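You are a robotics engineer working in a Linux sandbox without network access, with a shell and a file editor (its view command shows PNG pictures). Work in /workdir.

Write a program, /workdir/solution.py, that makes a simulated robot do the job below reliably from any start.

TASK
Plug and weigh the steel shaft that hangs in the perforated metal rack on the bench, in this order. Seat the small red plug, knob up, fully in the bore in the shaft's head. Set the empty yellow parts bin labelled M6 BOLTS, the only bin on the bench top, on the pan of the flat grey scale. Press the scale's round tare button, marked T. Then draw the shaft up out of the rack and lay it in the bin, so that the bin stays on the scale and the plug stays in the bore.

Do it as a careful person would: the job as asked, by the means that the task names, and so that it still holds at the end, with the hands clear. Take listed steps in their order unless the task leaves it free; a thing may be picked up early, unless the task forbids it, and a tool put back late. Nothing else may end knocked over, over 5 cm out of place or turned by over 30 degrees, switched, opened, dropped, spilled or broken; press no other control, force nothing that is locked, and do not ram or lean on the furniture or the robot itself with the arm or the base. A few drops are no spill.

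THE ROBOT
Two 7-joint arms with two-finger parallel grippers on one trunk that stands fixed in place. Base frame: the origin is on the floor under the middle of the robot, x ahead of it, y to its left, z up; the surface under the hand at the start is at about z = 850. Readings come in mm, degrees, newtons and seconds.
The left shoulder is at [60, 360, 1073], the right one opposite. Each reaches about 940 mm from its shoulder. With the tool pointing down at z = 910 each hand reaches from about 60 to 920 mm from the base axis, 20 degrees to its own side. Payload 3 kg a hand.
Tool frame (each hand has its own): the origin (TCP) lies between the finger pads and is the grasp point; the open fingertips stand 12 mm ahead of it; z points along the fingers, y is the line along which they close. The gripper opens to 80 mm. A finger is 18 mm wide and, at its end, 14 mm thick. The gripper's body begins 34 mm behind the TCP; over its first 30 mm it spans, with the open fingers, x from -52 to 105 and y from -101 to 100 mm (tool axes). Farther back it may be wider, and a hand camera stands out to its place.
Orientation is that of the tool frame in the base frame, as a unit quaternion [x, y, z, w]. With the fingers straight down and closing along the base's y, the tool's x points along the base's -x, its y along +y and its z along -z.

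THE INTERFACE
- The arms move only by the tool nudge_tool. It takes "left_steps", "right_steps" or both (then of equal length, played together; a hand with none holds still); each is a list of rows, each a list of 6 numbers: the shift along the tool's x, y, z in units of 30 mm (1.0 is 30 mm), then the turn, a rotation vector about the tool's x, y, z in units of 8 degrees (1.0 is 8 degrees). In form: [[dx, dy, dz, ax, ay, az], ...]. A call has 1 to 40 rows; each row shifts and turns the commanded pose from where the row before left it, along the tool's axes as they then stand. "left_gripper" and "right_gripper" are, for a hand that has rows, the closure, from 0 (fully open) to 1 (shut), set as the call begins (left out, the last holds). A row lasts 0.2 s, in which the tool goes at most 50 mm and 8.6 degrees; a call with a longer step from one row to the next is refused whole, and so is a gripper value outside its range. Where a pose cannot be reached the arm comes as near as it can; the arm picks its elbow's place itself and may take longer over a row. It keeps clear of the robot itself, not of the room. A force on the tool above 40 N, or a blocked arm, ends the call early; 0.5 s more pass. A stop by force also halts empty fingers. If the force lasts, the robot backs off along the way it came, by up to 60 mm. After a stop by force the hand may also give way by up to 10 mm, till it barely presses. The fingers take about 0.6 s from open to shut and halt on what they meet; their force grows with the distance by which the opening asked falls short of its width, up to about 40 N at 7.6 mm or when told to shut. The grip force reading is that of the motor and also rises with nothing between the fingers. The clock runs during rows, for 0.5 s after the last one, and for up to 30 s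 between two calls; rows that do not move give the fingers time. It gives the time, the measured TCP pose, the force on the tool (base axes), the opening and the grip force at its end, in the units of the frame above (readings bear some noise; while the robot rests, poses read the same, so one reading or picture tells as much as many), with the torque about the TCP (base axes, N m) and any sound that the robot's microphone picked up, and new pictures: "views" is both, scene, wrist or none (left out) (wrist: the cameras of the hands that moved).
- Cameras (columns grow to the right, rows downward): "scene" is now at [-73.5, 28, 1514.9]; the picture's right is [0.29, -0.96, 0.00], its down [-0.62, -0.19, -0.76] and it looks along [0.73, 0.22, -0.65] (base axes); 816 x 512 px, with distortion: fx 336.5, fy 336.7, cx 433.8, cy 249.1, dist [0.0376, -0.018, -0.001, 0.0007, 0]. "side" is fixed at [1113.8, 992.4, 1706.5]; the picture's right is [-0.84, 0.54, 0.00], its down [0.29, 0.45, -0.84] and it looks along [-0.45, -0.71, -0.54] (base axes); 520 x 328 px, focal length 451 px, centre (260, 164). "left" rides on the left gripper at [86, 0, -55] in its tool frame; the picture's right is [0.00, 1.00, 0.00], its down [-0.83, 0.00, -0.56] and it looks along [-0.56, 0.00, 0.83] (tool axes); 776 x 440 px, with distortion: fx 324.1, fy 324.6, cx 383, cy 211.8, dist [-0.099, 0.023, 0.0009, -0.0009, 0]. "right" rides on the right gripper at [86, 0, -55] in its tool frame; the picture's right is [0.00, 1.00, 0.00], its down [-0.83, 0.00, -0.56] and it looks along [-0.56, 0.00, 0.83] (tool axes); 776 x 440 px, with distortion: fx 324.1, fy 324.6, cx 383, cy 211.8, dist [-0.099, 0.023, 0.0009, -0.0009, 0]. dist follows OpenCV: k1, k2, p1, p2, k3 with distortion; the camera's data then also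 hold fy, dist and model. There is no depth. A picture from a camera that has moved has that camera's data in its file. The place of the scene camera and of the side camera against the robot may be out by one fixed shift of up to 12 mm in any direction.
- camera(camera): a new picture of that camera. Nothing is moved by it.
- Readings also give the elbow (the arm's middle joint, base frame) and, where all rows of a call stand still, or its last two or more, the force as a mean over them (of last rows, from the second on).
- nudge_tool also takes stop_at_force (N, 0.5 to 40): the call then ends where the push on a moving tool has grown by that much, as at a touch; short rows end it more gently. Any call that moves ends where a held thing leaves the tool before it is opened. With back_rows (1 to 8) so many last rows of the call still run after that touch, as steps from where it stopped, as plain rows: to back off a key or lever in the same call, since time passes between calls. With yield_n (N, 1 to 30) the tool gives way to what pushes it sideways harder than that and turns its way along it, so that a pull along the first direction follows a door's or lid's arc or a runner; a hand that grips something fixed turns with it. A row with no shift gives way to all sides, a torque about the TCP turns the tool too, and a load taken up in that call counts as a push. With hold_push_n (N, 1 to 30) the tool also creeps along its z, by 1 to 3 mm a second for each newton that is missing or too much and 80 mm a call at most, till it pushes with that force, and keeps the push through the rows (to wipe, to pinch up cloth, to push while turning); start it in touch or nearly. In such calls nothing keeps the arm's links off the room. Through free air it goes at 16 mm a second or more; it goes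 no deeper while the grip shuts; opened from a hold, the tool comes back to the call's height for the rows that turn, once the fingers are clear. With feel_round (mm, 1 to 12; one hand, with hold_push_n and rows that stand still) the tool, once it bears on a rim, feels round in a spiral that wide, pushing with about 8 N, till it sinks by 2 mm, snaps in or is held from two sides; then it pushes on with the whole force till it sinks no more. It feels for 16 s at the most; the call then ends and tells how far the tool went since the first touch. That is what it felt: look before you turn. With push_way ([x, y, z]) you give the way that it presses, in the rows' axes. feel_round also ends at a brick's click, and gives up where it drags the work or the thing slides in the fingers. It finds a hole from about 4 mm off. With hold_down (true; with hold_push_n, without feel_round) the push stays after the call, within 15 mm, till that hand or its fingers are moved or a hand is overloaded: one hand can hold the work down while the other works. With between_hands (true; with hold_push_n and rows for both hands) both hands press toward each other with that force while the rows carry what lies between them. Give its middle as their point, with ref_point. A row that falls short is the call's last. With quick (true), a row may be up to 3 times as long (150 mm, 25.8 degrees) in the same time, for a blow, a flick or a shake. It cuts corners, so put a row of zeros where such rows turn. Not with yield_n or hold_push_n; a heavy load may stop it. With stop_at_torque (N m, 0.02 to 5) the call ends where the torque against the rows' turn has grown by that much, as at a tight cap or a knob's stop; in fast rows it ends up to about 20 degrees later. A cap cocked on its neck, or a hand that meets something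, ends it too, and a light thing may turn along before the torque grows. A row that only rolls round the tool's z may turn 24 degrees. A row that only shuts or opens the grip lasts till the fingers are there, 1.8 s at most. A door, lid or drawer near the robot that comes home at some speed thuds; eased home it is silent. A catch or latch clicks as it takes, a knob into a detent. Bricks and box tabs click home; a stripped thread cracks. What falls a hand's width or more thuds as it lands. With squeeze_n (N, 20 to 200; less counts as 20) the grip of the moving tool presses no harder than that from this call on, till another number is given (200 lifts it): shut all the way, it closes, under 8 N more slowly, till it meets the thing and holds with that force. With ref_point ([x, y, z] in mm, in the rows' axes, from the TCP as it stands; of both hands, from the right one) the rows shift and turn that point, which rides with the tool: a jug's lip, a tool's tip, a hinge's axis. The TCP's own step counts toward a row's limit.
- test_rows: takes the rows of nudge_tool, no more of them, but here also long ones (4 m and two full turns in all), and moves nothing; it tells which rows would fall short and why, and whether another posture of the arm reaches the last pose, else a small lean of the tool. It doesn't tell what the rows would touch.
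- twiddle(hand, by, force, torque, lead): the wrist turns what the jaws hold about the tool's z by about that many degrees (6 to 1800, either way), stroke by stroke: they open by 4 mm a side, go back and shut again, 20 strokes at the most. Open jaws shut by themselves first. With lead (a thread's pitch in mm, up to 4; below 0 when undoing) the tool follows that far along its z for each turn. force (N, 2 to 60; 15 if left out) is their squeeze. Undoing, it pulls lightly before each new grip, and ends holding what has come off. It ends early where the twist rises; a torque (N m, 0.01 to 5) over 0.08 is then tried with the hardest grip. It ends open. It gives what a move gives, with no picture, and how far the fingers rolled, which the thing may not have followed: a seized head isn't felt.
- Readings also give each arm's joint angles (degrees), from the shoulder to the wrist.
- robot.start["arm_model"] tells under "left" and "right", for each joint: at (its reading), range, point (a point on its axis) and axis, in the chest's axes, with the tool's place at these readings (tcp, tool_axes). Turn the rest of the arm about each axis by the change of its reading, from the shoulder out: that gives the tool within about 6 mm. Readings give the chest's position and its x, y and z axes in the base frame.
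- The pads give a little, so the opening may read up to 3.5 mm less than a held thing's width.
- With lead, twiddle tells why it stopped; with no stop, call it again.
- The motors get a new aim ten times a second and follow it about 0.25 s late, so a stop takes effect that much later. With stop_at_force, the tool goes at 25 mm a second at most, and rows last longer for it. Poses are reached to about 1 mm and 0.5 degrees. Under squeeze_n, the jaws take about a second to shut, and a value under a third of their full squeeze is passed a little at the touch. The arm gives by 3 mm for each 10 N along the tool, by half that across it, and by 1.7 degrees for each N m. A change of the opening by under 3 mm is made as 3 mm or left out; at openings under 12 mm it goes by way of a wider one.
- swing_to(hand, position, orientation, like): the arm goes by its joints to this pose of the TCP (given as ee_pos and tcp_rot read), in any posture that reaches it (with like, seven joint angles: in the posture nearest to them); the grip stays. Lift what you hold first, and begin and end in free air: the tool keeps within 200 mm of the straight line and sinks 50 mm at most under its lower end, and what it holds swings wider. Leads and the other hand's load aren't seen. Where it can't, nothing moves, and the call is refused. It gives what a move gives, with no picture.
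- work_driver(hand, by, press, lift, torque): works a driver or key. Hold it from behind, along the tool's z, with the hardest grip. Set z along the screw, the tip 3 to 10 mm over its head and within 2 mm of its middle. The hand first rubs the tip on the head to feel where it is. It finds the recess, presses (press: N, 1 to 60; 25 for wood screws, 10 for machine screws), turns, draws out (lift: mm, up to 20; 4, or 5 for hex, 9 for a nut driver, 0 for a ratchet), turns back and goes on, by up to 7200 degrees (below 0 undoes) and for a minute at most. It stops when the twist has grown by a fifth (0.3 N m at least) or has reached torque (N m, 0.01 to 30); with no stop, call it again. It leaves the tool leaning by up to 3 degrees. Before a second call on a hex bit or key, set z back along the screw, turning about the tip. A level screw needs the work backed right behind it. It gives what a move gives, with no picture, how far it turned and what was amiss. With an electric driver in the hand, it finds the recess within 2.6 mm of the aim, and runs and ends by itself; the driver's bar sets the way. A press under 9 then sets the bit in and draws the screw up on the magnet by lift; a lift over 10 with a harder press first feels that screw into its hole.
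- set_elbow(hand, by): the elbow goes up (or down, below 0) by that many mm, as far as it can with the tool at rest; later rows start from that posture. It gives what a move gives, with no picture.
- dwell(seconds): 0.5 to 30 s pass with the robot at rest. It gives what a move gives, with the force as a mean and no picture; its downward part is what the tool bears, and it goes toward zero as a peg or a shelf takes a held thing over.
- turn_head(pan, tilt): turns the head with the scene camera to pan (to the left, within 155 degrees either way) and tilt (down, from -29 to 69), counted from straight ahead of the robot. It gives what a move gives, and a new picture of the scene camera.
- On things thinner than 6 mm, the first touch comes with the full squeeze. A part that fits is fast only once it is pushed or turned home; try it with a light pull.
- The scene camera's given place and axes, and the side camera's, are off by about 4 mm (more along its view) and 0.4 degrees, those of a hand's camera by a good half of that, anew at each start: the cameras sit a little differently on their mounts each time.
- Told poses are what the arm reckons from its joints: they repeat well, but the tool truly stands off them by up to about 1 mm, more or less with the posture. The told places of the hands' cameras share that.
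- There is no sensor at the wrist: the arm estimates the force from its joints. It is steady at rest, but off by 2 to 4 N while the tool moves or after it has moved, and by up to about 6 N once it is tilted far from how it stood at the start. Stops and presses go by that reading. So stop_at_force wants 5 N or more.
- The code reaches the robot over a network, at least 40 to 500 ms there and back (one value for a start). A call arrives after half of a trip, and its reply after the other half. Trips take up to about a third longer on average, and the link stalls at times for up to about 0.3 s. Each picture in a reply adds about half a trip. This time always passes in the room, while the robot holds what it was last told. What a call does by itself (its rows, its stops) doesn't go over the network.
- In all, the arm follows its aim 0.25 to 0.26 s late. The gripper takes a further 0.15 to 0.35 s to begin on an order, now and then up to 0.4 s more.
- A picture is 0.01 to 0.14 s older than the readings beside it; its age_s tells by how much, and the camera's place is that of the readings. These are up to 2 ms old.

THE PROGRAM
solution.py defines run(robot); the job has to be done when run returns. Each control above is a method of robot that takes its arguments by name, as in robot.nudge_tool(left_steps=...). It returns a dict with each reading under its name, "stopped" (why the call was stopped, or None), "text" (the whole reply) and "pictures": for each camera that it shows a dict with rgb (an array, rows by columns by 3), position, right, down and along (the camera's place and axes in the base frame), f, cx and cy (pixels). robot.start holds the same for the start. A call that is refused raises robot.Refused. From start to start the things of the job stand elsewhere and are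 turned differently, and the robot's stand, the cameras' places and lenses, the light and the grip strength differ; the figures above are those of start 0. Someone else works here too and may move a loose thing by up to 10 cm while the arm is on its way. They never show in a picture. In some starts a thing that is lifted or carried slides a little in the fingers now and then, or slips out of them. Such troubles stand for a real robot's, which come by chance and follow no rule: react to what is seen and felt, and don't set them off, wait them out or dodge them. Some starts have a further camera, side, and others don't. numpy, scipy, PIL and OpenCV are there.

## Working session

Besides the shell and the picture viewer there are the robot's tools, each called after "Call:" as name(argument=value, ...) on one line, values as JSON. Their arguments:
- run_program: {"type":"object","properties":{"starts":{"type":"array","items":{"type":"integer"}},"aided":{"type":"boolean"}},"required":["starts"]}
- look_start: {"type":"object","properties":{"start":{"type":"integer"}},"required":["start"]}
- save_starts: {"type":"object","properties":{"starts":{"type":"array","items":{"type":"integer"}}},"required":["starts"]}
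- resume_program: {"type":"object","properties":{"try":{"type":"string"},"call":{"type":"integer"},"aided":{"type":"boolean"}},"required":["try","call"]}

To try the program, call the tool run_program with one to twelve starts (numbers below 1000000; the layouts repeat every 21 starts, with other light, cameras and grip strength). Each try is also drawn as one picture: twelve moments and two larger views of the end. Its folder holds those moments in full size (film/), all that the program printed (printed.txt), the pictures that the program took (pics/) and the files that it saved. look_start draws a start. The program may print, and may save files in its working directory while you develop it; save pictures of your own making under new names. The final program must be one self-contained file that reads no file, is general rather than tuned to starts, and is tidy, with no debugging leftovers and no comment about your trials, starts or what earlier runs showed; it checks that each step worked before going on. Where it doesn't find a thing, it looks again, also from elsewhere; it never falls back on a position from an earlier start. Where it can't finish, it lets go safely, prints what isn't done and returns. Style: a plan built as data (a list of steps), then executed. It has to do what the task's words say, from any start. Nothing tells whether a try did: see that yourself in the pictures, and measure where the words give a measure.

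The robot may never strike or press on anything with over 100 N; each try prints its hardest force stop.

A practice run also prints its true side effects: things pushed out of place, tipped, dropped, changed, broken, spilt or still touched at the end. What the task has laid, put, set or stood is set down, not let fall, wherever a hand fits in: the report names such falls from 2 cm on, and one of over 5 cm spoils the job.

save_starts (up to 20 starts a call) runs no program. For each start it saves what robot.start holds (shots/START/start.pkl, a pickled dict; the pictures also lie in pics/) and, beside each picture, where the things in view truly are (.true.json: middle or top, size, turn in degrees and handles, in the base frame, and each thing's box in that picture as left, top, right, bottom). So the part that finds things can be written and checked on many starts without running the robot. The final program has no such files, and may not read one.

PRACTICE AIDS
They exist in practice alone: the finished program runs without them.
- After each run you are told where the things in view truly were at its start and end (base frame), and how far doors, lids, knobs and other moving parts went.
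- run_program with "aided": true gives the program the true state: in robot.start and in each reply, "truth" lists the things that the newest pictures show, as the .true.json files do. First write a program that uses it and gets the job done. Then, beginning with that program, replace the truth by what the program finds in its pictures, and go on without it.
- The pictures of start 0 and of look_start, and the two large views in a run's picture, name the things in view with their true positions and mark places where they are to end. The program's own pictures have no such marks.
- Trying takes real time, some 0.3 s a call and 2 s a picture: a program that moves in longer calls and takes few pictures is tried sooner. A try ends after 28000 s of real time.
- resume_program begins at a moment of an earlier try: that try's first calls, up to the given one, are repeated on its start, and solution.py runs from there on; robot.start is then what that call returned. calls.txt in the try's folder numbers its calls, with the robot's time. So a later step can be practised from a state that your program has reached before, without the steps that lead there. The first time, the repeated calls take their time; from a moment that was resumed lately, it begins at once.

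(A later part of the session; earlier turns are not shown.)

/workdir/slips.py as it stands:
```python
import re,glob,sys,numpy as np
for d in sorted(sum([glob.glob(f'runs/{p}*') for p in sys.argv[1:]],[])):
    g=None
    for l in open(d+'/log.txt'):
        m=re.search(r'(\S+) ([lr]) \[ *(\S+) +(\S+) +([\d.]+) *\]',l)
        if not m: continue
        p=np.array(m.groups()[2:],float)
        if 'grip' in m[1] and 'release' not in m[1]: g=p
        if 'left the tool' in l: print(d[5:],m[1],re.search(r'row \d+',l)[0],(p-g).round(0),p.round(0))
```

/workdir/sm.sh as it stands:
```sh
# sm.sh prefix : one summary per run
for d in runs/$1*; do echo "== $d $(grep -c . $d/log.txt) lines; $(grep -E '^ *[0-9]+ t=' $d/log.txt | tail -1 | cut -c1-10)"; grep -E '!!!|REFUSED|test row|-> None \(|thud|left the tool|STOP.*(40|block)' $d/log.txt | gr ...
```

Call:
run_program(starts=[34,35,36,37,38,39,40,41,42,43,44,45])

```text
start 34: the program ran to its end; ended at 261 s after 136 calls; force stops 0; side effects: none; picture: runs/028_start34/film.png
truly, at the start (base frame, mm): red bore plug middle [581.0, -452.0, 867.0], turned 100.0 degrees; shaft bore at A4 top [750.0, -68.0, 999.0], turned -90.0 degrees; yellow parts bin middle [565.0, -41.0, 893.0], turned 3.0 degrees; kitchen scale pan top [573.0, -280.0, 868.0], turned -90.0 degrees; kitchen scale tare button middle [469.0, -335.0, 869.0], slid to -0.0 (shut 0.0, open 2.0); steel shaft middle [750.0, -68.0, 948.0], turned -16.0 degrees
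truly, at the end (base frame, mm): red bore plug middle [583.0, -364.0, 900.0], turned 4.0 degrees; shaft bore at A4 top [582.0, -323.0, 895.0], turned 179.0 degrees; yellow parts bin middle [587.0, -267.0, 911.0], turned 1.0 degrees; kitchen scale pan top [573.0, -280.0, 868.0], turned -90.0 degrees; kitchen scale tare button middle [469.0, -335.0, 869.0], slid to -0.0 (shut 0.0, open 2.0); steel shaft middle [581.0, -273.0, 889.0], turned -169.0 degrees
truly, parts that move: kitchen scale tare button slides from 0 (shut) to 2 (open) mm: -0 at the start, -0 to 1.6 on the way, -0 at the end; right bench drawer slides from 0 (shut) to 340 (open) mm: 0 at the start, 0 to 0 on the way, 0 at the end; clamp wedge bolt slides from 0 (shut) to 72 (open) mm: 0 at the start, 0 to 0 on the way, 0 at the end
set the bin on the scale: the bin is not in the hand
lay the shaft in the bin: the shaft is not in the hand
Done.

start 35: the program ran to its end; ended at 188 s after 103 calls; force stops 0; side effects: none; picture: runs/028_start35/film.png
truly, at the start (base frame, mm): red bore plug middle [575.0, -367.0, 867.0], turned 157.0 degrees; shaft bore at A4 top [750.0, 82.0, 999.0], turned -90.0 degrees; yellow parts bin middle [523.0, 196.0, 893.0], turned 55.0 degrees; kitchen scale pan top [573.0, -130.0, 868.0], turned -90.0 degrees; kitchen scale tare button middle [469.0, -185.0, 869.0], slid to -0.0 (shut 0.0, open 2.0); steel shaft middle [750.0, 82.0, 948.0], turned -16.0 degrees; clamp wedge bolt middle [920.0, 440.0, 1138.0], slid to 0.0 (shut 0.0, open 72.0); red sealing clamp middle [991.0, 550.0, 1232.0], turned to 100.0 degrees (shut 0.0, open 100.0); leak tester start button middle [710.0, 578.0, 886.0], slid to -0.0 (shut 0.0, open 4.0)
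truly, at the end (base frame, mm): red bore plug middle [577.0, -222.0, 899.0], turned 173.0 degrees; shaft bore at A4 top [577.0, -182.0, 895.0], turned 179.0 degrees; yellow parts bin middle [586.0, -128.0, 911.0], turned 0.0 degrees; kitchen scale pan top [573.0, -130.0, 868.0], turned -90.0 degrees; kitchen scale tare button middle [469.0, -185.0, 869.0], slid to -0.0 (shut 0.0, open 2.0); steel shaft middle [576.0, -131.0, 889.0], turned -170.0 degrees
truly, parts that move: kitchen scale tare button slides from 0 (shut) to 2 (open) mm: -0 at the start, -0 to 1.7 on the way, -0 at the end; clamp wedge bolt slides from 0 (shut) to 72 (open) mm: 0 at the start, 0 to 0 on the way, 0 at the end; red sealing clamp turns from 0 (shut) to 100 (open) degrees: 100 at the start, 100 to 100 on the way, 100 at the end; leak tester start button slides from 0 (shut) to 4 (open) mm: -0 at the start, -0 to -0 on the way, -0 at the end; right bench drawer slides from 0 (shut) to 340 (open) mm: 0 at the start, 0 to 0 on the way, 0 at the end; left bench drawer slides from 0 (shut) to 340 (open) mm: 0 at the start, 0 to 0 on the way, 0 at the end
Done.

start 36: the program ran to its end; ended at 77 s after 53 calls; force stops 0; side effects: none; picture: runs/028_start36/film.png
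truly, at the start (base frame, mm): red bore plug middle [378.0, -870.0, 867.0], turned -86.0 degrees; shaft bore at A4 top [550.0, -368.0, 999.0], turned -90.0 degrees; yellow parts bin middle [381.0, -145.0, 893.0], turned -170.0 degrees; kitchen scale pan top [373.0, -580.0, 868.0], turned -90.0 degrees; kitchen scale tare button middle [269.0, -635.0, 869.0], slid to -0.0 (shut 0.0, open 2.0); steel shaft middle [550.0, -368.0, 948.0], turned -16.0 degrees; clamp wedge bolt middle [720.0, -10.0, 1138.0], slid to 0.0 (shut 0.0, open 72.0); red sealing clamp middle [791.0, 100.0, 1232.0], turned to 100.0 degrees (shut 0.0, open 100.0)
truly, at the end (base frame, mm): red bore plug middle [550.0, -368.0, 1039.0], turned 0.0 degrees; shaft bore at A4 top [550.0, -368.0, 999.0], turned -90.0 degrees; yellow parts bin middle [381.0, -145.0, 893.0], turned -170.0 degrees; kitchen scale pan top [373.0, -580.0, 868.0], turned -90.0 degrees; kitchen scale tare button middle [269.0, -635.0, 869.0], slid to -0.0 (shut 0.0, open 2.0); steel shaft middle [550.0, -368.0, 948.0], turned -16.0 degrees; clamp wedge bolt middle [720.0, -10.0, 1138.0], slid to 0.0 (shut 0.0, open 72.0); leak tester start button middle [510.0, 128.0, 886.0], slid to -0.0 (shut 0.0, open 4.0); leak tester power switch middle [507.0, 177.0, 879.0], turned to 0.0 degrees (shut 0.0, open 90.0)
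truly, parts that move: kitchen scale tare button slides from 0 (shut) to 2 (open) mm: -0 at the start, -0 to -0 on the way, -0 at the end; clamp wedge bolt slides from 0 (shut) to 72 (open) mm: 0 at the start, 0 to 0 on the way, 0 at the end; red sealing clamp turns from 0 (shut) to 100 (open) degrees: 100 at the start, 100 to 100 on the way, 100 at the end; right bench drawer slides from 0 (shut) to 340 (open) mm: 0 at the start, 0 to 0 on the way, 0 at the end; leak tester start button slides from 0 (shut) to 4 (open) mm: -0 at the start, -0 to -0 on the way, -0 at the end; leak tester power switch turns from 0 (shut) to 90 (open) degrees: 0 at the start, 0 to 0 on the way, 0 at the end
set the bin on the scale: swing_to was refused: it found no way there; nothing moved
set the bin on the scale: swing_to was refused: it found no way there; nothing moved
set the bin on the scale: swing_to was refused: it found no way there; nothing moved
set the bin on the scale: swing_to was refused: it found no way there; nothing moved
set the bin on the scale: swing_to was refused: it found no way there; nothing moved
set the bin on the scale: swing_to was refused: it found no way there; nothing moved
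set the bin on the scale: swing_to was refused: it found no way there; nothing moved
set the bin on the scale: swing_to was refused: it found no way there; nothing moved
set the bin on the scale: swing_to was refused: it found no way there; nothing moved
set the bin on the scale: swing_to was refused: it found no way there; nothing moved
Not done: set the bin on the scale; press the tare button; lay the shaft in the bin

start 37: the program ran to its end; ended at 169 s after 98 calls; force stops 0; side effects: none; picture: runs/028_start37/film.png
truly, at the start (base frame, mm): red bore plug middle [523.0, -723.0, 867.0], turned -149.0 degrees; shaft bore at A4 top [750.0, -168.0, 999.0], turned -90.0 degrees; yellow parts bin middle [533.0, -90.0, 893.0], turned 46.0 degrees; kitchen scale pan top [573.0, -380.0, 868.0], turned -90.0 degrees; kitchen scale tare button middle [469.0, -435.0, 869.0], slid to -0.0 (shut 0.0, open 2.0); steel shaft middle [750.0, -168.0, 948.0], turned -16.0 degrees; kitchen scale middle [555.0, -380.0, 859.0], turned -90.0 degrees
truly, at the end (base frame, mm): red bore plug middle [575.0, -472.0, 899.0], turned -178.0 degrees; shaft bore at A4 top [576.0, -431.0, 895.0], turned 180.0 degrees; yellow parts bin middle [587.0, -376.0, 911.0], turned 0.0 degrees; kitchen scale pan top [573.0, -380.0, 868.0], turned -90.0 degrees; kitchen scale tare button middle [469.0, -435.0, 869.0], slid to -0.0 (shut 0.0, open 2.0); steel shaft middle [576.0, -380.0, 890.0], turned -154.0 degrees
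truly, parts that move: kitchen scale tare button slides from 0 (shut) to 2 (open) mm: -0 at the start, -0 to 1.4 on the way, -0 at the end; right bench drawer slides from 0 (shut) to 340 (open) mm: 0 at the start, 0 to 0 on the way, 0 at the end; clamp wedge bolt slides from 0 (shut) to 72 (open) mm: 0 at the start, 0 to 0 on the way, 0 at the end
Done.

start 38: the program ran to its end; ended at 219 s after 112 calls; force stops 0; side effects: none; picture: runs/028_start38/film.png
truly, at the start (base frame, mm): red bore plug middle [373.0, -395.0, 867.0], turned 55.0 degrees; shaft bore at A4 top [550.0, 32.0, 999.0], turned -90.0 degrees; yellow parts bin middle [348.0, 212.0, 893.0], turned -170.0 degrees; kitchen scale pan top [373.0, -180.0, 868.0], turned -90.0 degrees; kitchen scale tare button middle [269.0, -235.0, 869.0], slid to -0.0 (shut 0.0, open 2.0); steel shaft middle [550.0, 32.0, 948.0], turned -16.0 degrees; clamp wedge bolt middle [720.0, 390.0, 1138.0], slid to 0.0 (shut 0.0, open 72.0); red sealing clamp middle [791.0, 500.0, 1232.0], turned to 100.0 degrees (shut 0.0, open 100.0)
truly, at the end (base frame, mm): red bore plug middle [375.0, -87.0, 899.0], turned -179.0 degrees; shaft bore at A4 top [375.0, -128.0, 895.0], turned 1.0 degrees; yellow parts bin middle [384.0, -181.0, 911.0], turned -179.0 degrees; kitchen scale pan top [373.0, -180.0, 868.0], turned -90.0 degrees; kitchen scale tare button middle [269.0, -235.0, 869.0], slid to -0.0 (shut 0.0, open 2.0); steel shaft middle [376.0, -179.0, 890.0], turned 28.0 degrees
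truly, parts that move: kitchen scale tare button slides from 0 (shut) to 2 (open) mm: -0 at the start, -0 to 1.6 on the way, -0 at the end; clamp wedge bolt slides from 0 (shut) to 72 (open) mm: 0 at the start, 0 to 0 on the way, 0 at the end; red sealing clamp turns from 0 (shut) to 100 (open) degrees: 100 at the start, 100 to 100 on the way, 100 at the end; right bench drawer slides from 0 (shut) to 340 (open) mm: 0 at the start, 0 to 0 on the way, 0 at the end; leak tester start button slides from 0 (shut) to 4 (open) mm: -0 at the start, -0 to -0 on the way, -0 at the end; left bench drawer slides from 0 (shut) to 340 (open) mm: 0 at the start, 0 to 0 on the way, 0 at the end; leak tester power switch turns from 0 (shut) to 90 (open) degrees: 0 at the start, 0 to 0 on the way, 0 at the end
Done.

start 39: the program ran to its end; ended at 248 s after 130 calls; force stops 0; side effects: none; picture: runs/028_start39/film.png
truly, at the start (base frame, mm): red bore plug middle [368.0, -259.0, 867.0], turned 34.0 degrees; shaft bore at A4 top [600.0, 282.0, 999.0], turned -90.0 degrees; yellow parts bin middle [409.0, 344.0, 893.0], turned 21.0 degrees; kitchen scale pan top [423.0, 70.0, 868.0], turned -90.0 degrees; kitchen scale tare button middle [319.0, 15.0, 869.0], slid to -0.0 (shut 0.0, open 2.0); steel shaft middle [600.0, 282.0, 948.0], turned -16.0 degrees; clamp wedge bolt middle [770.0, 640.0, 1138.0], slid to 0.0 (shut 0.0, open 72.0); kitchen scale middle [405.0, 70.0, 859.0], turned -90.0 degrees
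truly, at the end (base frame, mm): red bore plug middle [436.0, -18.0, 900.0], turned -17.0 degrees; shaft bore at A4 top [435.0, 23.0, 895.0], turned -180.0 degrees; yellow parts bin middle [434.0, 74.0, 911.0], turned 0.0 degrees; kitchen scale pan top [423.0, 70.0, 868.0], turned -90.0 degrees; kitchen scale tare button middle [319.0, 15.0, 869.0], slid to -0.0 (shut 0.0, open 2.0); steel shaft middle [433.0, 73.0, 889.0], turned -168.0 degrees
truly, parts that move: kitchen scale tare button slides from 0 (shut) to 2 (open) mm: -0 at the start, -0 to 1.6 on the way, -0 at the end; clamp wedge bolt slides from 0 (shut) to 72 (open) mm: 0 at the start, 0 to 0 on the way, 0 at the end; right bench drawer slides from 0 (shut) to 340 (open) mm: 0 at the start, 0 to 0 on the way, 0 at the end; left bench drawer slides from 0 (shut) to 340 (open) mm: 0 at the start, 0 to 0 on the way, 0 at the end
lay the shaft in the bin: the shaft is not in the hand
Done.

start 40: the program ran to its end; ended at 212 s after 115 calls; force stops 0; side effects: none; picture: runs/028_start40/film.png
truly, at the start (base frame, mm): red bore plug middle [371.0, -447.0, 867.0], turned 56.0 degrees; shaft bore at A4 top [600.0, 82.0, 999.0], turned -90.0 degrees; yellow parts bin middle [415.0, 344.0, 893.0], turned -23.0 degrees; kitchen scale pan top [423.0, -130.0, 868.0], turned -90.0 degrees; kitchen scale tare button middle [319.0, -185.0, 869.0], slid to -0.0 (shut 0.0, open 2.0); steel shaft middle [600.0, 82.0, 948.0], turned -16.0 degrees; clamp wedge bolt middle [770.0, 440.0, 1138.0], slid to 0.0 (shut 0.0, open 72.0)
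truly, at the end (base frame, mm): red bore plug middle [422.0, -225.0, 899.0], turned -1.0 degrees; shaft bore at A4 top [422.0, -184.0, 895.0], turned 178.0 degrees; yellow parts bin middle [421.0, -125.0, 911.0], turned 2.0 degrees; kitchen scale pan top [423.0, -130.0, 868.0], turned -90.0 degrees; kitchen scale tare button middle [319.0, -185.0, 869.0], slid to -0.0 (shut 0.0, open 2.0); steel shaft middle [422.0, -133.0, 889.0], turned -170.0 degrees
truly, parts that move: kitchen scale tare button slides from 0 (shut) to 2 (open) mm: -0 at the start, -0 to 1.7 on the way, -0 at the end; clamp wedge bolt slides from 0 (shut) to 72 (open) mm: 0 at the start, 0 to 0 on the way, 0 at the end; right bench drawer slides from 0 (shut) to 340 (open) mm: 0 at the start, 0 to 0 on the way, 0 at the end; leak tester start button slides from 0 (shut) to 4 (open) mm: -0 at the start, -0 to -0 on the way, -0 at the end; leak tester power switch turns from 0 (shut) to 90 (open) degrees: 0 at the start, 0 to 0 on the way, 0 at the end; left bench drawer slides from 0 (shut) to 340 (open) mm: 0 at the start, 0 to 0 on the way, 0 at the end
Done.

start 41: the program ran to its end; ended at 226 s after 126 calls; force stops 0; side effects: none; picture: runs/028_start41/film.png
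truly, at the start (base frame, mm): red bore plug middle [565.0, -291.0, 867.0], turned 41.0 degrees; shaft bore at A4 top [800.0, 82.0, 999.0], turned -90.0 degrees; yellow parts bin middle [605.0, 248.0, 893.0], turned 79.0 degrees; kitchen scale pan top [623.0, -130.0, 868.0], turned -90.0 degrees; kitchen scale tare button middle [519.0, -185.0, 869.0], slid to -0.0 (shut 0.0, open 2.0); steel shaft middle [800.0, 82.0, 948.0], turned -16.0 degrees; kitchen scale middle [605.0, -130.0, 859.0], turned -90.0 degrees
truly, at the end (base frame, mm): red bore plug middle [629.0, -229.0, 899.0], turned -50.0 degrees; shaft bore at A4 top [629.0, -189.0, 895.0], turned 178.0 degrees; yellow parts bin middle [633.0, -131.0, 911.0], turned 0.0 degrees; kitchen scale pan top [623.0, -130.0, 868.0], turned -90.0 degrees; kitchen scale tare button middle [519.0, -185.0, 869.0], slid to -0.0 (shut 0.0, open 2.0); steel shaft middle [628.0, -138.0, 889.0], turned -170.0 degrees
truly, parts that move: kitchen scale tare button slides from 0 (shut) to 2 (open) mm: -0 at the start, -0 to 1.7 on the way, -0 at the end; clamp wedge bolt slides from 0 (shut) to 72 (open) mm: 0 at the start, 0 to 0 on the way, 0 at the end; right bench drawer slides from 0 (shut) to 340 (open) mm: 0 at the start, 0 to 0 on the way, 0 at the end; leak tester start button slides from 0 (shut) to 4 (open) mm: -0 at the start, -0 to -0 on the way, -0 at the end; left bench drawer slides from 0 (shut) to 340 (open) mm: 0 at the start, 0 to 0 on the way, 0 at the end
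set the bin on the scale: the bin is not in the hand
Done.

start 42: the program ran to its end; ended at 198 s after 102 calls; force stops 0; side effects: none; picture: runs/028_start42/film.png
truly, at the start (base frame, mm): red bore plug middle [637.0, -281.0, 867.0], turned -26.0 degrees; shaft bore at A4 top [800.0, 182.0, 999.0], turned -90.0 degrees; yellow parts bin middle [603.0, 329.0, 893.0], turned 172.0 degrees; kitchen scale pan top [623.0, -30.0, 868.0], turned -90.0 degrees; kitchen scale tare button middle [519.0, -85.0, 869.0], slid to -0.0 (shut 0.0, open 2.0); steel shaft middle [800.0, 182.0, 948.0], turned -16.0 degrees; kitchen scale middle [605.0, -30.0, 859.0], turned -90.0 degrees
truly, at the end (base frame, mm): red bore plug middle [628.0, 61.0, 899.0], turned 10.0 degrees; shaft bore at A4 top [628.0, 21.0, 895.0], turned -2.0 degrees; yellow parts bin middle [633.0, -35.0, 911.0], turned -180.0 degrees; kitchen scale pan top [623.0, -30.0, 868.0], turned -90.0 degrees; kitchen scale tare button middle [519.0, -85.0, 869.0], slid to -0.0 (shut 0.0, open 2.0); steel shaft middle [628.0, -30.0, 889.0], turned 10.0 degrees
truly, parts that move: kitchen scale tare button slides from 0 (shut) to 2 (open) mm: -0 at the start, -0 to 1.6 on the way, -0 at the end; clamp wedge bolt slides from 0 (shut) to 72 (open) mm: 0 at the start, 0 to 0 on the way, 0 at the end; right bench drawer slides from 0 (shut) to 340 (open) mm: 0 at the start, 0 to 0 on the way, 0 at the end; left bench drawer slides from 0 (shut) to 340 (open) mm: 0 at the start, 0 to 0 on the way, 0 at the end; leak tester start button slides from 0 (shut) to 4 (open) mm: -0 at the start, -0 to -0 on the way, -0 at the end
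Done.

start 43: the program ran to its end; ended at 165 s after 96 calls; force stops 0; side effects: none; picture: runs/028_start43/film.png
truly, at the start (base frame, mm): red bore plug middle [459.0, -862.0, 867.0], turned 50.0 degrees; shaft bore at A4 top [550.0, -368.0, 999.0], turned -90.0 degrees; yellow parts bin middle [350.0, -124.0, 893.0], turned -71.0 degrees; kitchen scale pan top [373.0, -580.0, 868.0], turned -90.0 degrees; kitchen scale tare button middle [269.0, -635.0, 869.0], slid to -0.0 (shut 0.0, open 2.0); steel shaft middle [550.0, -368.0, 948.0], turned -16.0 degrees; clamp wedge bolt middle [720.0, -10.0, 1138.0], slid to 0.0 (shut 0.0, open 72.0); kitchen scale middle [355.0, -580.0, 859.0], turned -90.0 degrees; red sealing clamp middle [791.0, 100.0, 1232.0], turned to 100.0 degrees (shut 0.0, open 100.0)
truly, at the end (base frame, mm): red bore plug middle [379.0, -482.0, 899.0], turned -177.0 degrees; shaft bore at A4 top [380.0, -522.0, 895.0], turned -2.0 degrees; yellow parts bin middle [385.0, -582.0, 911.0], turned -179.0 degrees; kitchen scale pan top [373.0, -580.0, 868.0], turned -90.0 degrees; kitchen scale tare button middle [269.0, -635.0, 869.0], slid to -0.0 (shut 0.0, open 2.0); steel shaft middle [380.0, -573.0, 889.0], turned 10.0 degrees
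truly, parts that move: kitchen scale tare button slides from 0 (shut) to 2 (open) mm: -0 at the start, -0 to 1.5 on the way, -0 at the end; clamp wedge bolt slides from 0 (shut) to 72 (open) mm: 0 at the start, 0 to 0 on the way, 0 at the end; red sealing clamp turns from 0 (shut) to 100 (open) degrees: 100 at the start, 100 to 100 on the way, 100 at the end; right bench drawer slides from 0 (shut) to 340 (open) mm: 0 at the start, 0 to 0 on the way, 0 at the end; leak tester start button slides from 0 (shut) to 4 (open) mm: -0 at the start, -0 to -0 on the way, -0 at the end; leak tester power switch turns from 0 (shut) to 90 (open) degrees: 0 at the start, 0 to 0 on the way, 0 at the end; left bench drawer slides from 0 (shut) to 340 (open) mm: 0 at the start, 0 to 0 on the way, 0 at the end
Done.

start 44: the program ran to its end; ended at 215 s after 106 calls; force stops 0; side effects: none; picture: runs/028_start44/film.png
truly, at the start (base frame, mm): red bore plug middle [495.0, -231.0, 867.0], turned 2.0 degrees; shaft bore at A4 top [650.0, 232.0, 999.0], turned -90.0 degrees; yellow parts bin middle [455.0, 274.0, 893.0], turned -3.0 degrees; kitchen scale pan top [473.0, 20.0, 868.0], turned -90.0 degrees; kitchen scale tare button middle [369.0, -35.0, 869.0], slid to -0.0 (shut 0.0, open 2.0); steel shaft middle [650.0, 232.0, 948.0], turned -16.0 degrees; clamp wedge bolt middle [820.0, 590.0, 1138.0], slid to 0.0 (shut 0.0, open 72.0); kitchen scale middle [455.0, 20.0, 859.0], turned -90.0 degrees
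truly, at the end (base frame, mm): red bore plug middle [478.0, -75.0, 899.0], turned -1.0 degrees; shaft bore at A4 top [478.0, -34.0, 895.0], turned 180.0 degrees; yellow parts bin middle [486.0, 23.0, 911.0], turned 0.0 degrees; kitchen scale pan top [473.0, 20.0, 868.0], turned -90.0 degrees; kitchen scale tare button middle [369.0, -35.0, 869.0], slid to -0.0 (shut 0.0, open 2.0); steel shaft middle [479.0, 17.0, 890.0], turned -154.0 degrees
truly, parts that move: kitchen scale tare button slides from 0 (shut) to 2 (open) mm: -0 at the start, -0 to 1.7 on the way, -0 at the end; clamp wedge bolt slides from 0 (shut) to 72 (open) mm: 0 at the start, 0 to 0 on the way, 0 at the end; right bench drawer slides from 0 (shut) to 340 (open) mm: 0 at the start, 0 to 0 on the way, 0 at the end; left bench drawer slides from 0 (shut) to 340 (open) mm: 0 at the start, 0 to 0 on the way, 0 at the end
Done.

start 45: the program ran to its end; ended at 224 s after 111 calls; force stops 0; side effects: none; picture: runs/028_start45/film.png
truly, at the start (base frame, mm): red bore plug middle [509.0, -323.0, 867.0], turned -33.0 degrees; shaft bore at A4 top [700.0, 282.0, 999.0], turned -90.0 degrees; yellow parts bin middle [522.0, 392.0, 893.0], turned 25.0 degrees; kitchen scale pan top [523.0, 70.0, 868.0], turned -90.0 degrees; kitchen scale tare button middle [419.0, 15.0, 869.0], slid to -0.0 (shut 0.0, open 2.0); steel shaft middle [700.0, 282.0, 948.0], turned -16.0 degrees; clamp wedge bolt middle [870.0, 640.0, 1138.0], slid to 0.0 (shut 0.0, open 72.0)
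truly, at the end (base frame, mm): red bore plug middle [521.0, -25.0, 900.0], turned -166.0 degrees; shaft bore at A4 top [521.0, 16.0, 895.0], turned 179.0 degrees; yellow parts bin middle [531.0, 71.0, 911.0], turned 1.0 degrees; kitchen scale pan top [523.0, 70.0, 868.0], turned -90.0 degrees; kitchen scale tare button middle [419.0, 15.0, 869.0], slid to -0.0 (shut 0.0, open 2.0); steel shaft middle [520.0, 67.0, 889.0], turned -170.0 degrees
truly, parts that move: kitchen scale tare button slides from 0 (shut) to 2 (open) mm: -0 at the start, -0 to 1.7 on the way, -0 at the end; clamp wedge bolt slides from 0 (shut) to 72 (open) mm: 0 at the start, 0 to 0 on the way, 0 at the end; right bench drawer slides from 0 (shut) to 340 (open) mm: 0 at the start, 0 to 0 on the way, 0 at the end; left bench drawer slides from 0 (shut) to 340 (open) mm: 0 at the start, 0 to 0 on the way, 0 at the end
Done.
```

```bash
cd /workdir && grep -n -v '^  *share' runs/028_start36/log.txt | sed -n '40,80p' | cut -c1-190; grep -n "swing_to" runs/028_start36/calls.txt | sed -n '10,22p' | cut -c1-330; python3 slips.py 028; sh sm.sh 028_start3[45789] | grep -v '^=='; sh sm.sh 028_start4 | grep -v '^=='
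```

```text
43: 28 t=45 seat_plug>insert_plug>feel r [ 549.2 -371.5 1072. ] F[-0.5 -0.8  0.5] g10.8 |J-15,-19,14,145,-3,33,-125| STOP stopped in row 10 (right hand): the force on the tool changed by as 
44: 29 t=47 seat_plug>insert_plug>press_along r [ 544.3 -375.2 1067.8] F[ 1.  -1.6  1.5] g10.6 |J-14,-19,14,146,-2,33,-127|
45: 30 t=50 seat_plug>insert_plug>press_along r [ 550.3 -370.1 1057.7] F[-0.3  0.7  7.3] g10.6 |J-17,-14,19,139,-13,44,-120|
46: 31 t=52 seat_plug>insert_plug>feel r [ 550.5 -370.2 1057.4] F[0.1 0.1 3.9] g10.6 |J-17,-14,19,139,-13,45,-119| STOP stopped in row 5 (right hand): the force on the tool changed by as muc
47: 32 t=54 seat_plug>release>grip r [ 549.3 -370.4 1056.1] F[-0.3 -0.7  0. ] g49.6 |J-17,-14,19,139,-13,44,-119|
48: 33 t=55 attempt>seat_plug>rise r [ 549.3 -369.9 1087. ] F[-0.4 -1.2  0.5] g49.6 |J-16,-16,18,137,-12,49,-121|
49: 34 t=56 attempt>seat_plug>move r [ 551.8 -372.  1156.1] F[-0.2 -0.7  0.5] g49.6 |J-15,-18,16,128,-8,60,-126|
50: 35 t=56 attempt>plug_is_seated>picture camera {'camera': 'right'}
52:      find_seated_plug -> [ 550.5 -370.8 1021.5] yaw 0.0 (0.1s)
53: 36 t=59 travel>travel>swing r [ 275.6 -578.  1038.9] F[ 1.  -0.6  1.5] g49.6 dJ2
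54: 37 t=59 close_up>inspect>picture camera {'camera': 'right'}
55:      find_scale -> [ 369.  -577.3  868. ] yaw 0.3 (0.7s)
56:      text_width -> 28.5 (0.0s)
57: 38 t=62 travel>swing>swing r [ 418.2 -501.8 1369.1] F[ 0.8 -1.6  0.4] g49.6 dJ1
58: 39 t=64 travel>travel>swing r [ 269.4 -359.7 1682.6] F[ 0.  -2.7 -0.4] g49.6 dJ0
59: 40 t=66 travel>travel>swing l [ 239.8   88.4 1218.4] F[-2.5 -1.7  1. ] g80.0 dJ1
60: 41 t=69 travel>travel>swing l [ 392.1 -141.8 1149.7] F[ 0.3 -1.4  0.1] g80.0 dJ1
61: 42 t=69 close_up>inspect>picture camera {'camera': 'left'}
63:      find_bin -> [ 380.3 -143.9  850. ] yaw 100.0 (0.1s)
64:      choose(114) -> ('right', 7, 'azimuth=29 spin=180 early=1') (0.8s)
65:      choose(120) -> ('right', 8, 'azimuth=-76 spin=180 early=1') (0.8s)
66:      choose(72) -> None (0.7s)
67:      choose(624) -> ('right', -2, 'wall=1 spin=0 tilt=-15 goal=90/0@[ 379.  -577.3  868. ] sweep=-10 under_way=-100 higher=35') (2.8s)
68:  REFUSED swing_to swing_to was refused: it found no way there; nothing moved
69:!!! set the bin on the scale: swing_to was refused: it found no way there; nothing moved
70:  REFUSED swing_to swing_to was refused: it found no way there; nothing moved
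71:!!! set the bin on the scale: swing_to was refused: it found no way there; nothing moved
72:  REFUSED swing_to swing_to was refused: it found no way there; nothing moved
73:!!! set the bin on the scale: swing_to was refused: it found no way there; nothing moved
74:  REFUSED swing_to swing_to was refused: it found no way there; nothing moved
75:!!! set the bin on the scale: swing_to was refused: it found no way there; nothing moved
76:  REFUSED swing_to swing_to was refused: it found no way there; nothing moved
77:!!! set the bin on the scale: swing_to was refused: it found no way there; nothing moved
78:  REFUSED swing_to swing_to was refused: it found no way there; nothing moved
79:!!! set the bin on the scale: swing_to was refused: it found no way there; nothing moved
80:  REFUSED swing_to swing_to was refused: it found no way there; nothing moved
81:!!! set the bin on the scale: swing_to was refused: it found no way there; nothing moved
82:  REFUSED swing_to swing_to was refused: it found no way there; nothing moved
83:!!! set the bin on the scale: swing_to was refused: it found no way there; nothing moved
84:  REFUSED swing_to swing_to was refused: it found no way there; nothing moved
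85:!!! set the bin on the scale: swing_to was refused: it found no way there; nothing moved
39:39 63.8 s swing_to
40:40 66.2 s swing_to
41:41 68.9 s swing_to
028_start34 place_bin>carry>move row 5 [  4. -57.  33.] [498. -98. 955.]
028_start34 lay_shaft>carry>move row 4 [  0.  -0. 108.] [ 745.  -68. 1131.]
028_start39 lay_shaft>carry>move row 4 [  0.  -1. 114.] [ 599.  280. 1136.]
028_start41 place_bin>carry>move row 7 [-61. -66.  33.] [524. 110. 955.]
 59 t=110 place_bin>carry>move r [497.9 -97.9 955. ] g0.0 STOP stopped in row 5 (right hand): the held thing left the tool; the commanded pose is now the measured one
!!! set the bin on the scale: the bin is not in the hand
107 t=201 lay_shaft>carry>move r [ 745.4 -68.2 1130.6] g0.0 STOP stopped in row 4 (right hand): the held thing left the tool; the commanded pose is now the measured one
!!! lay the shaft in the bin: the shaft is not in the hand
100 t=190 lay_shaft>carry>move r [ 598.7 280.1 1135.6] g0.0 STOP stopped in row 4 (right hand): the held thing left the tool; the commanded pose is now the measured one
!!! lay the shaft in the bin: the shaft is not in the hand
 57 t=99 place_bin>carry>move l [524.5 110. 954.7] g0.0 STOP stopped in row 7 (left hand): the held thing left the tool; the commanded pose is now the measured one
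!!! set the bin on the scale: the bin is not in the hand
```

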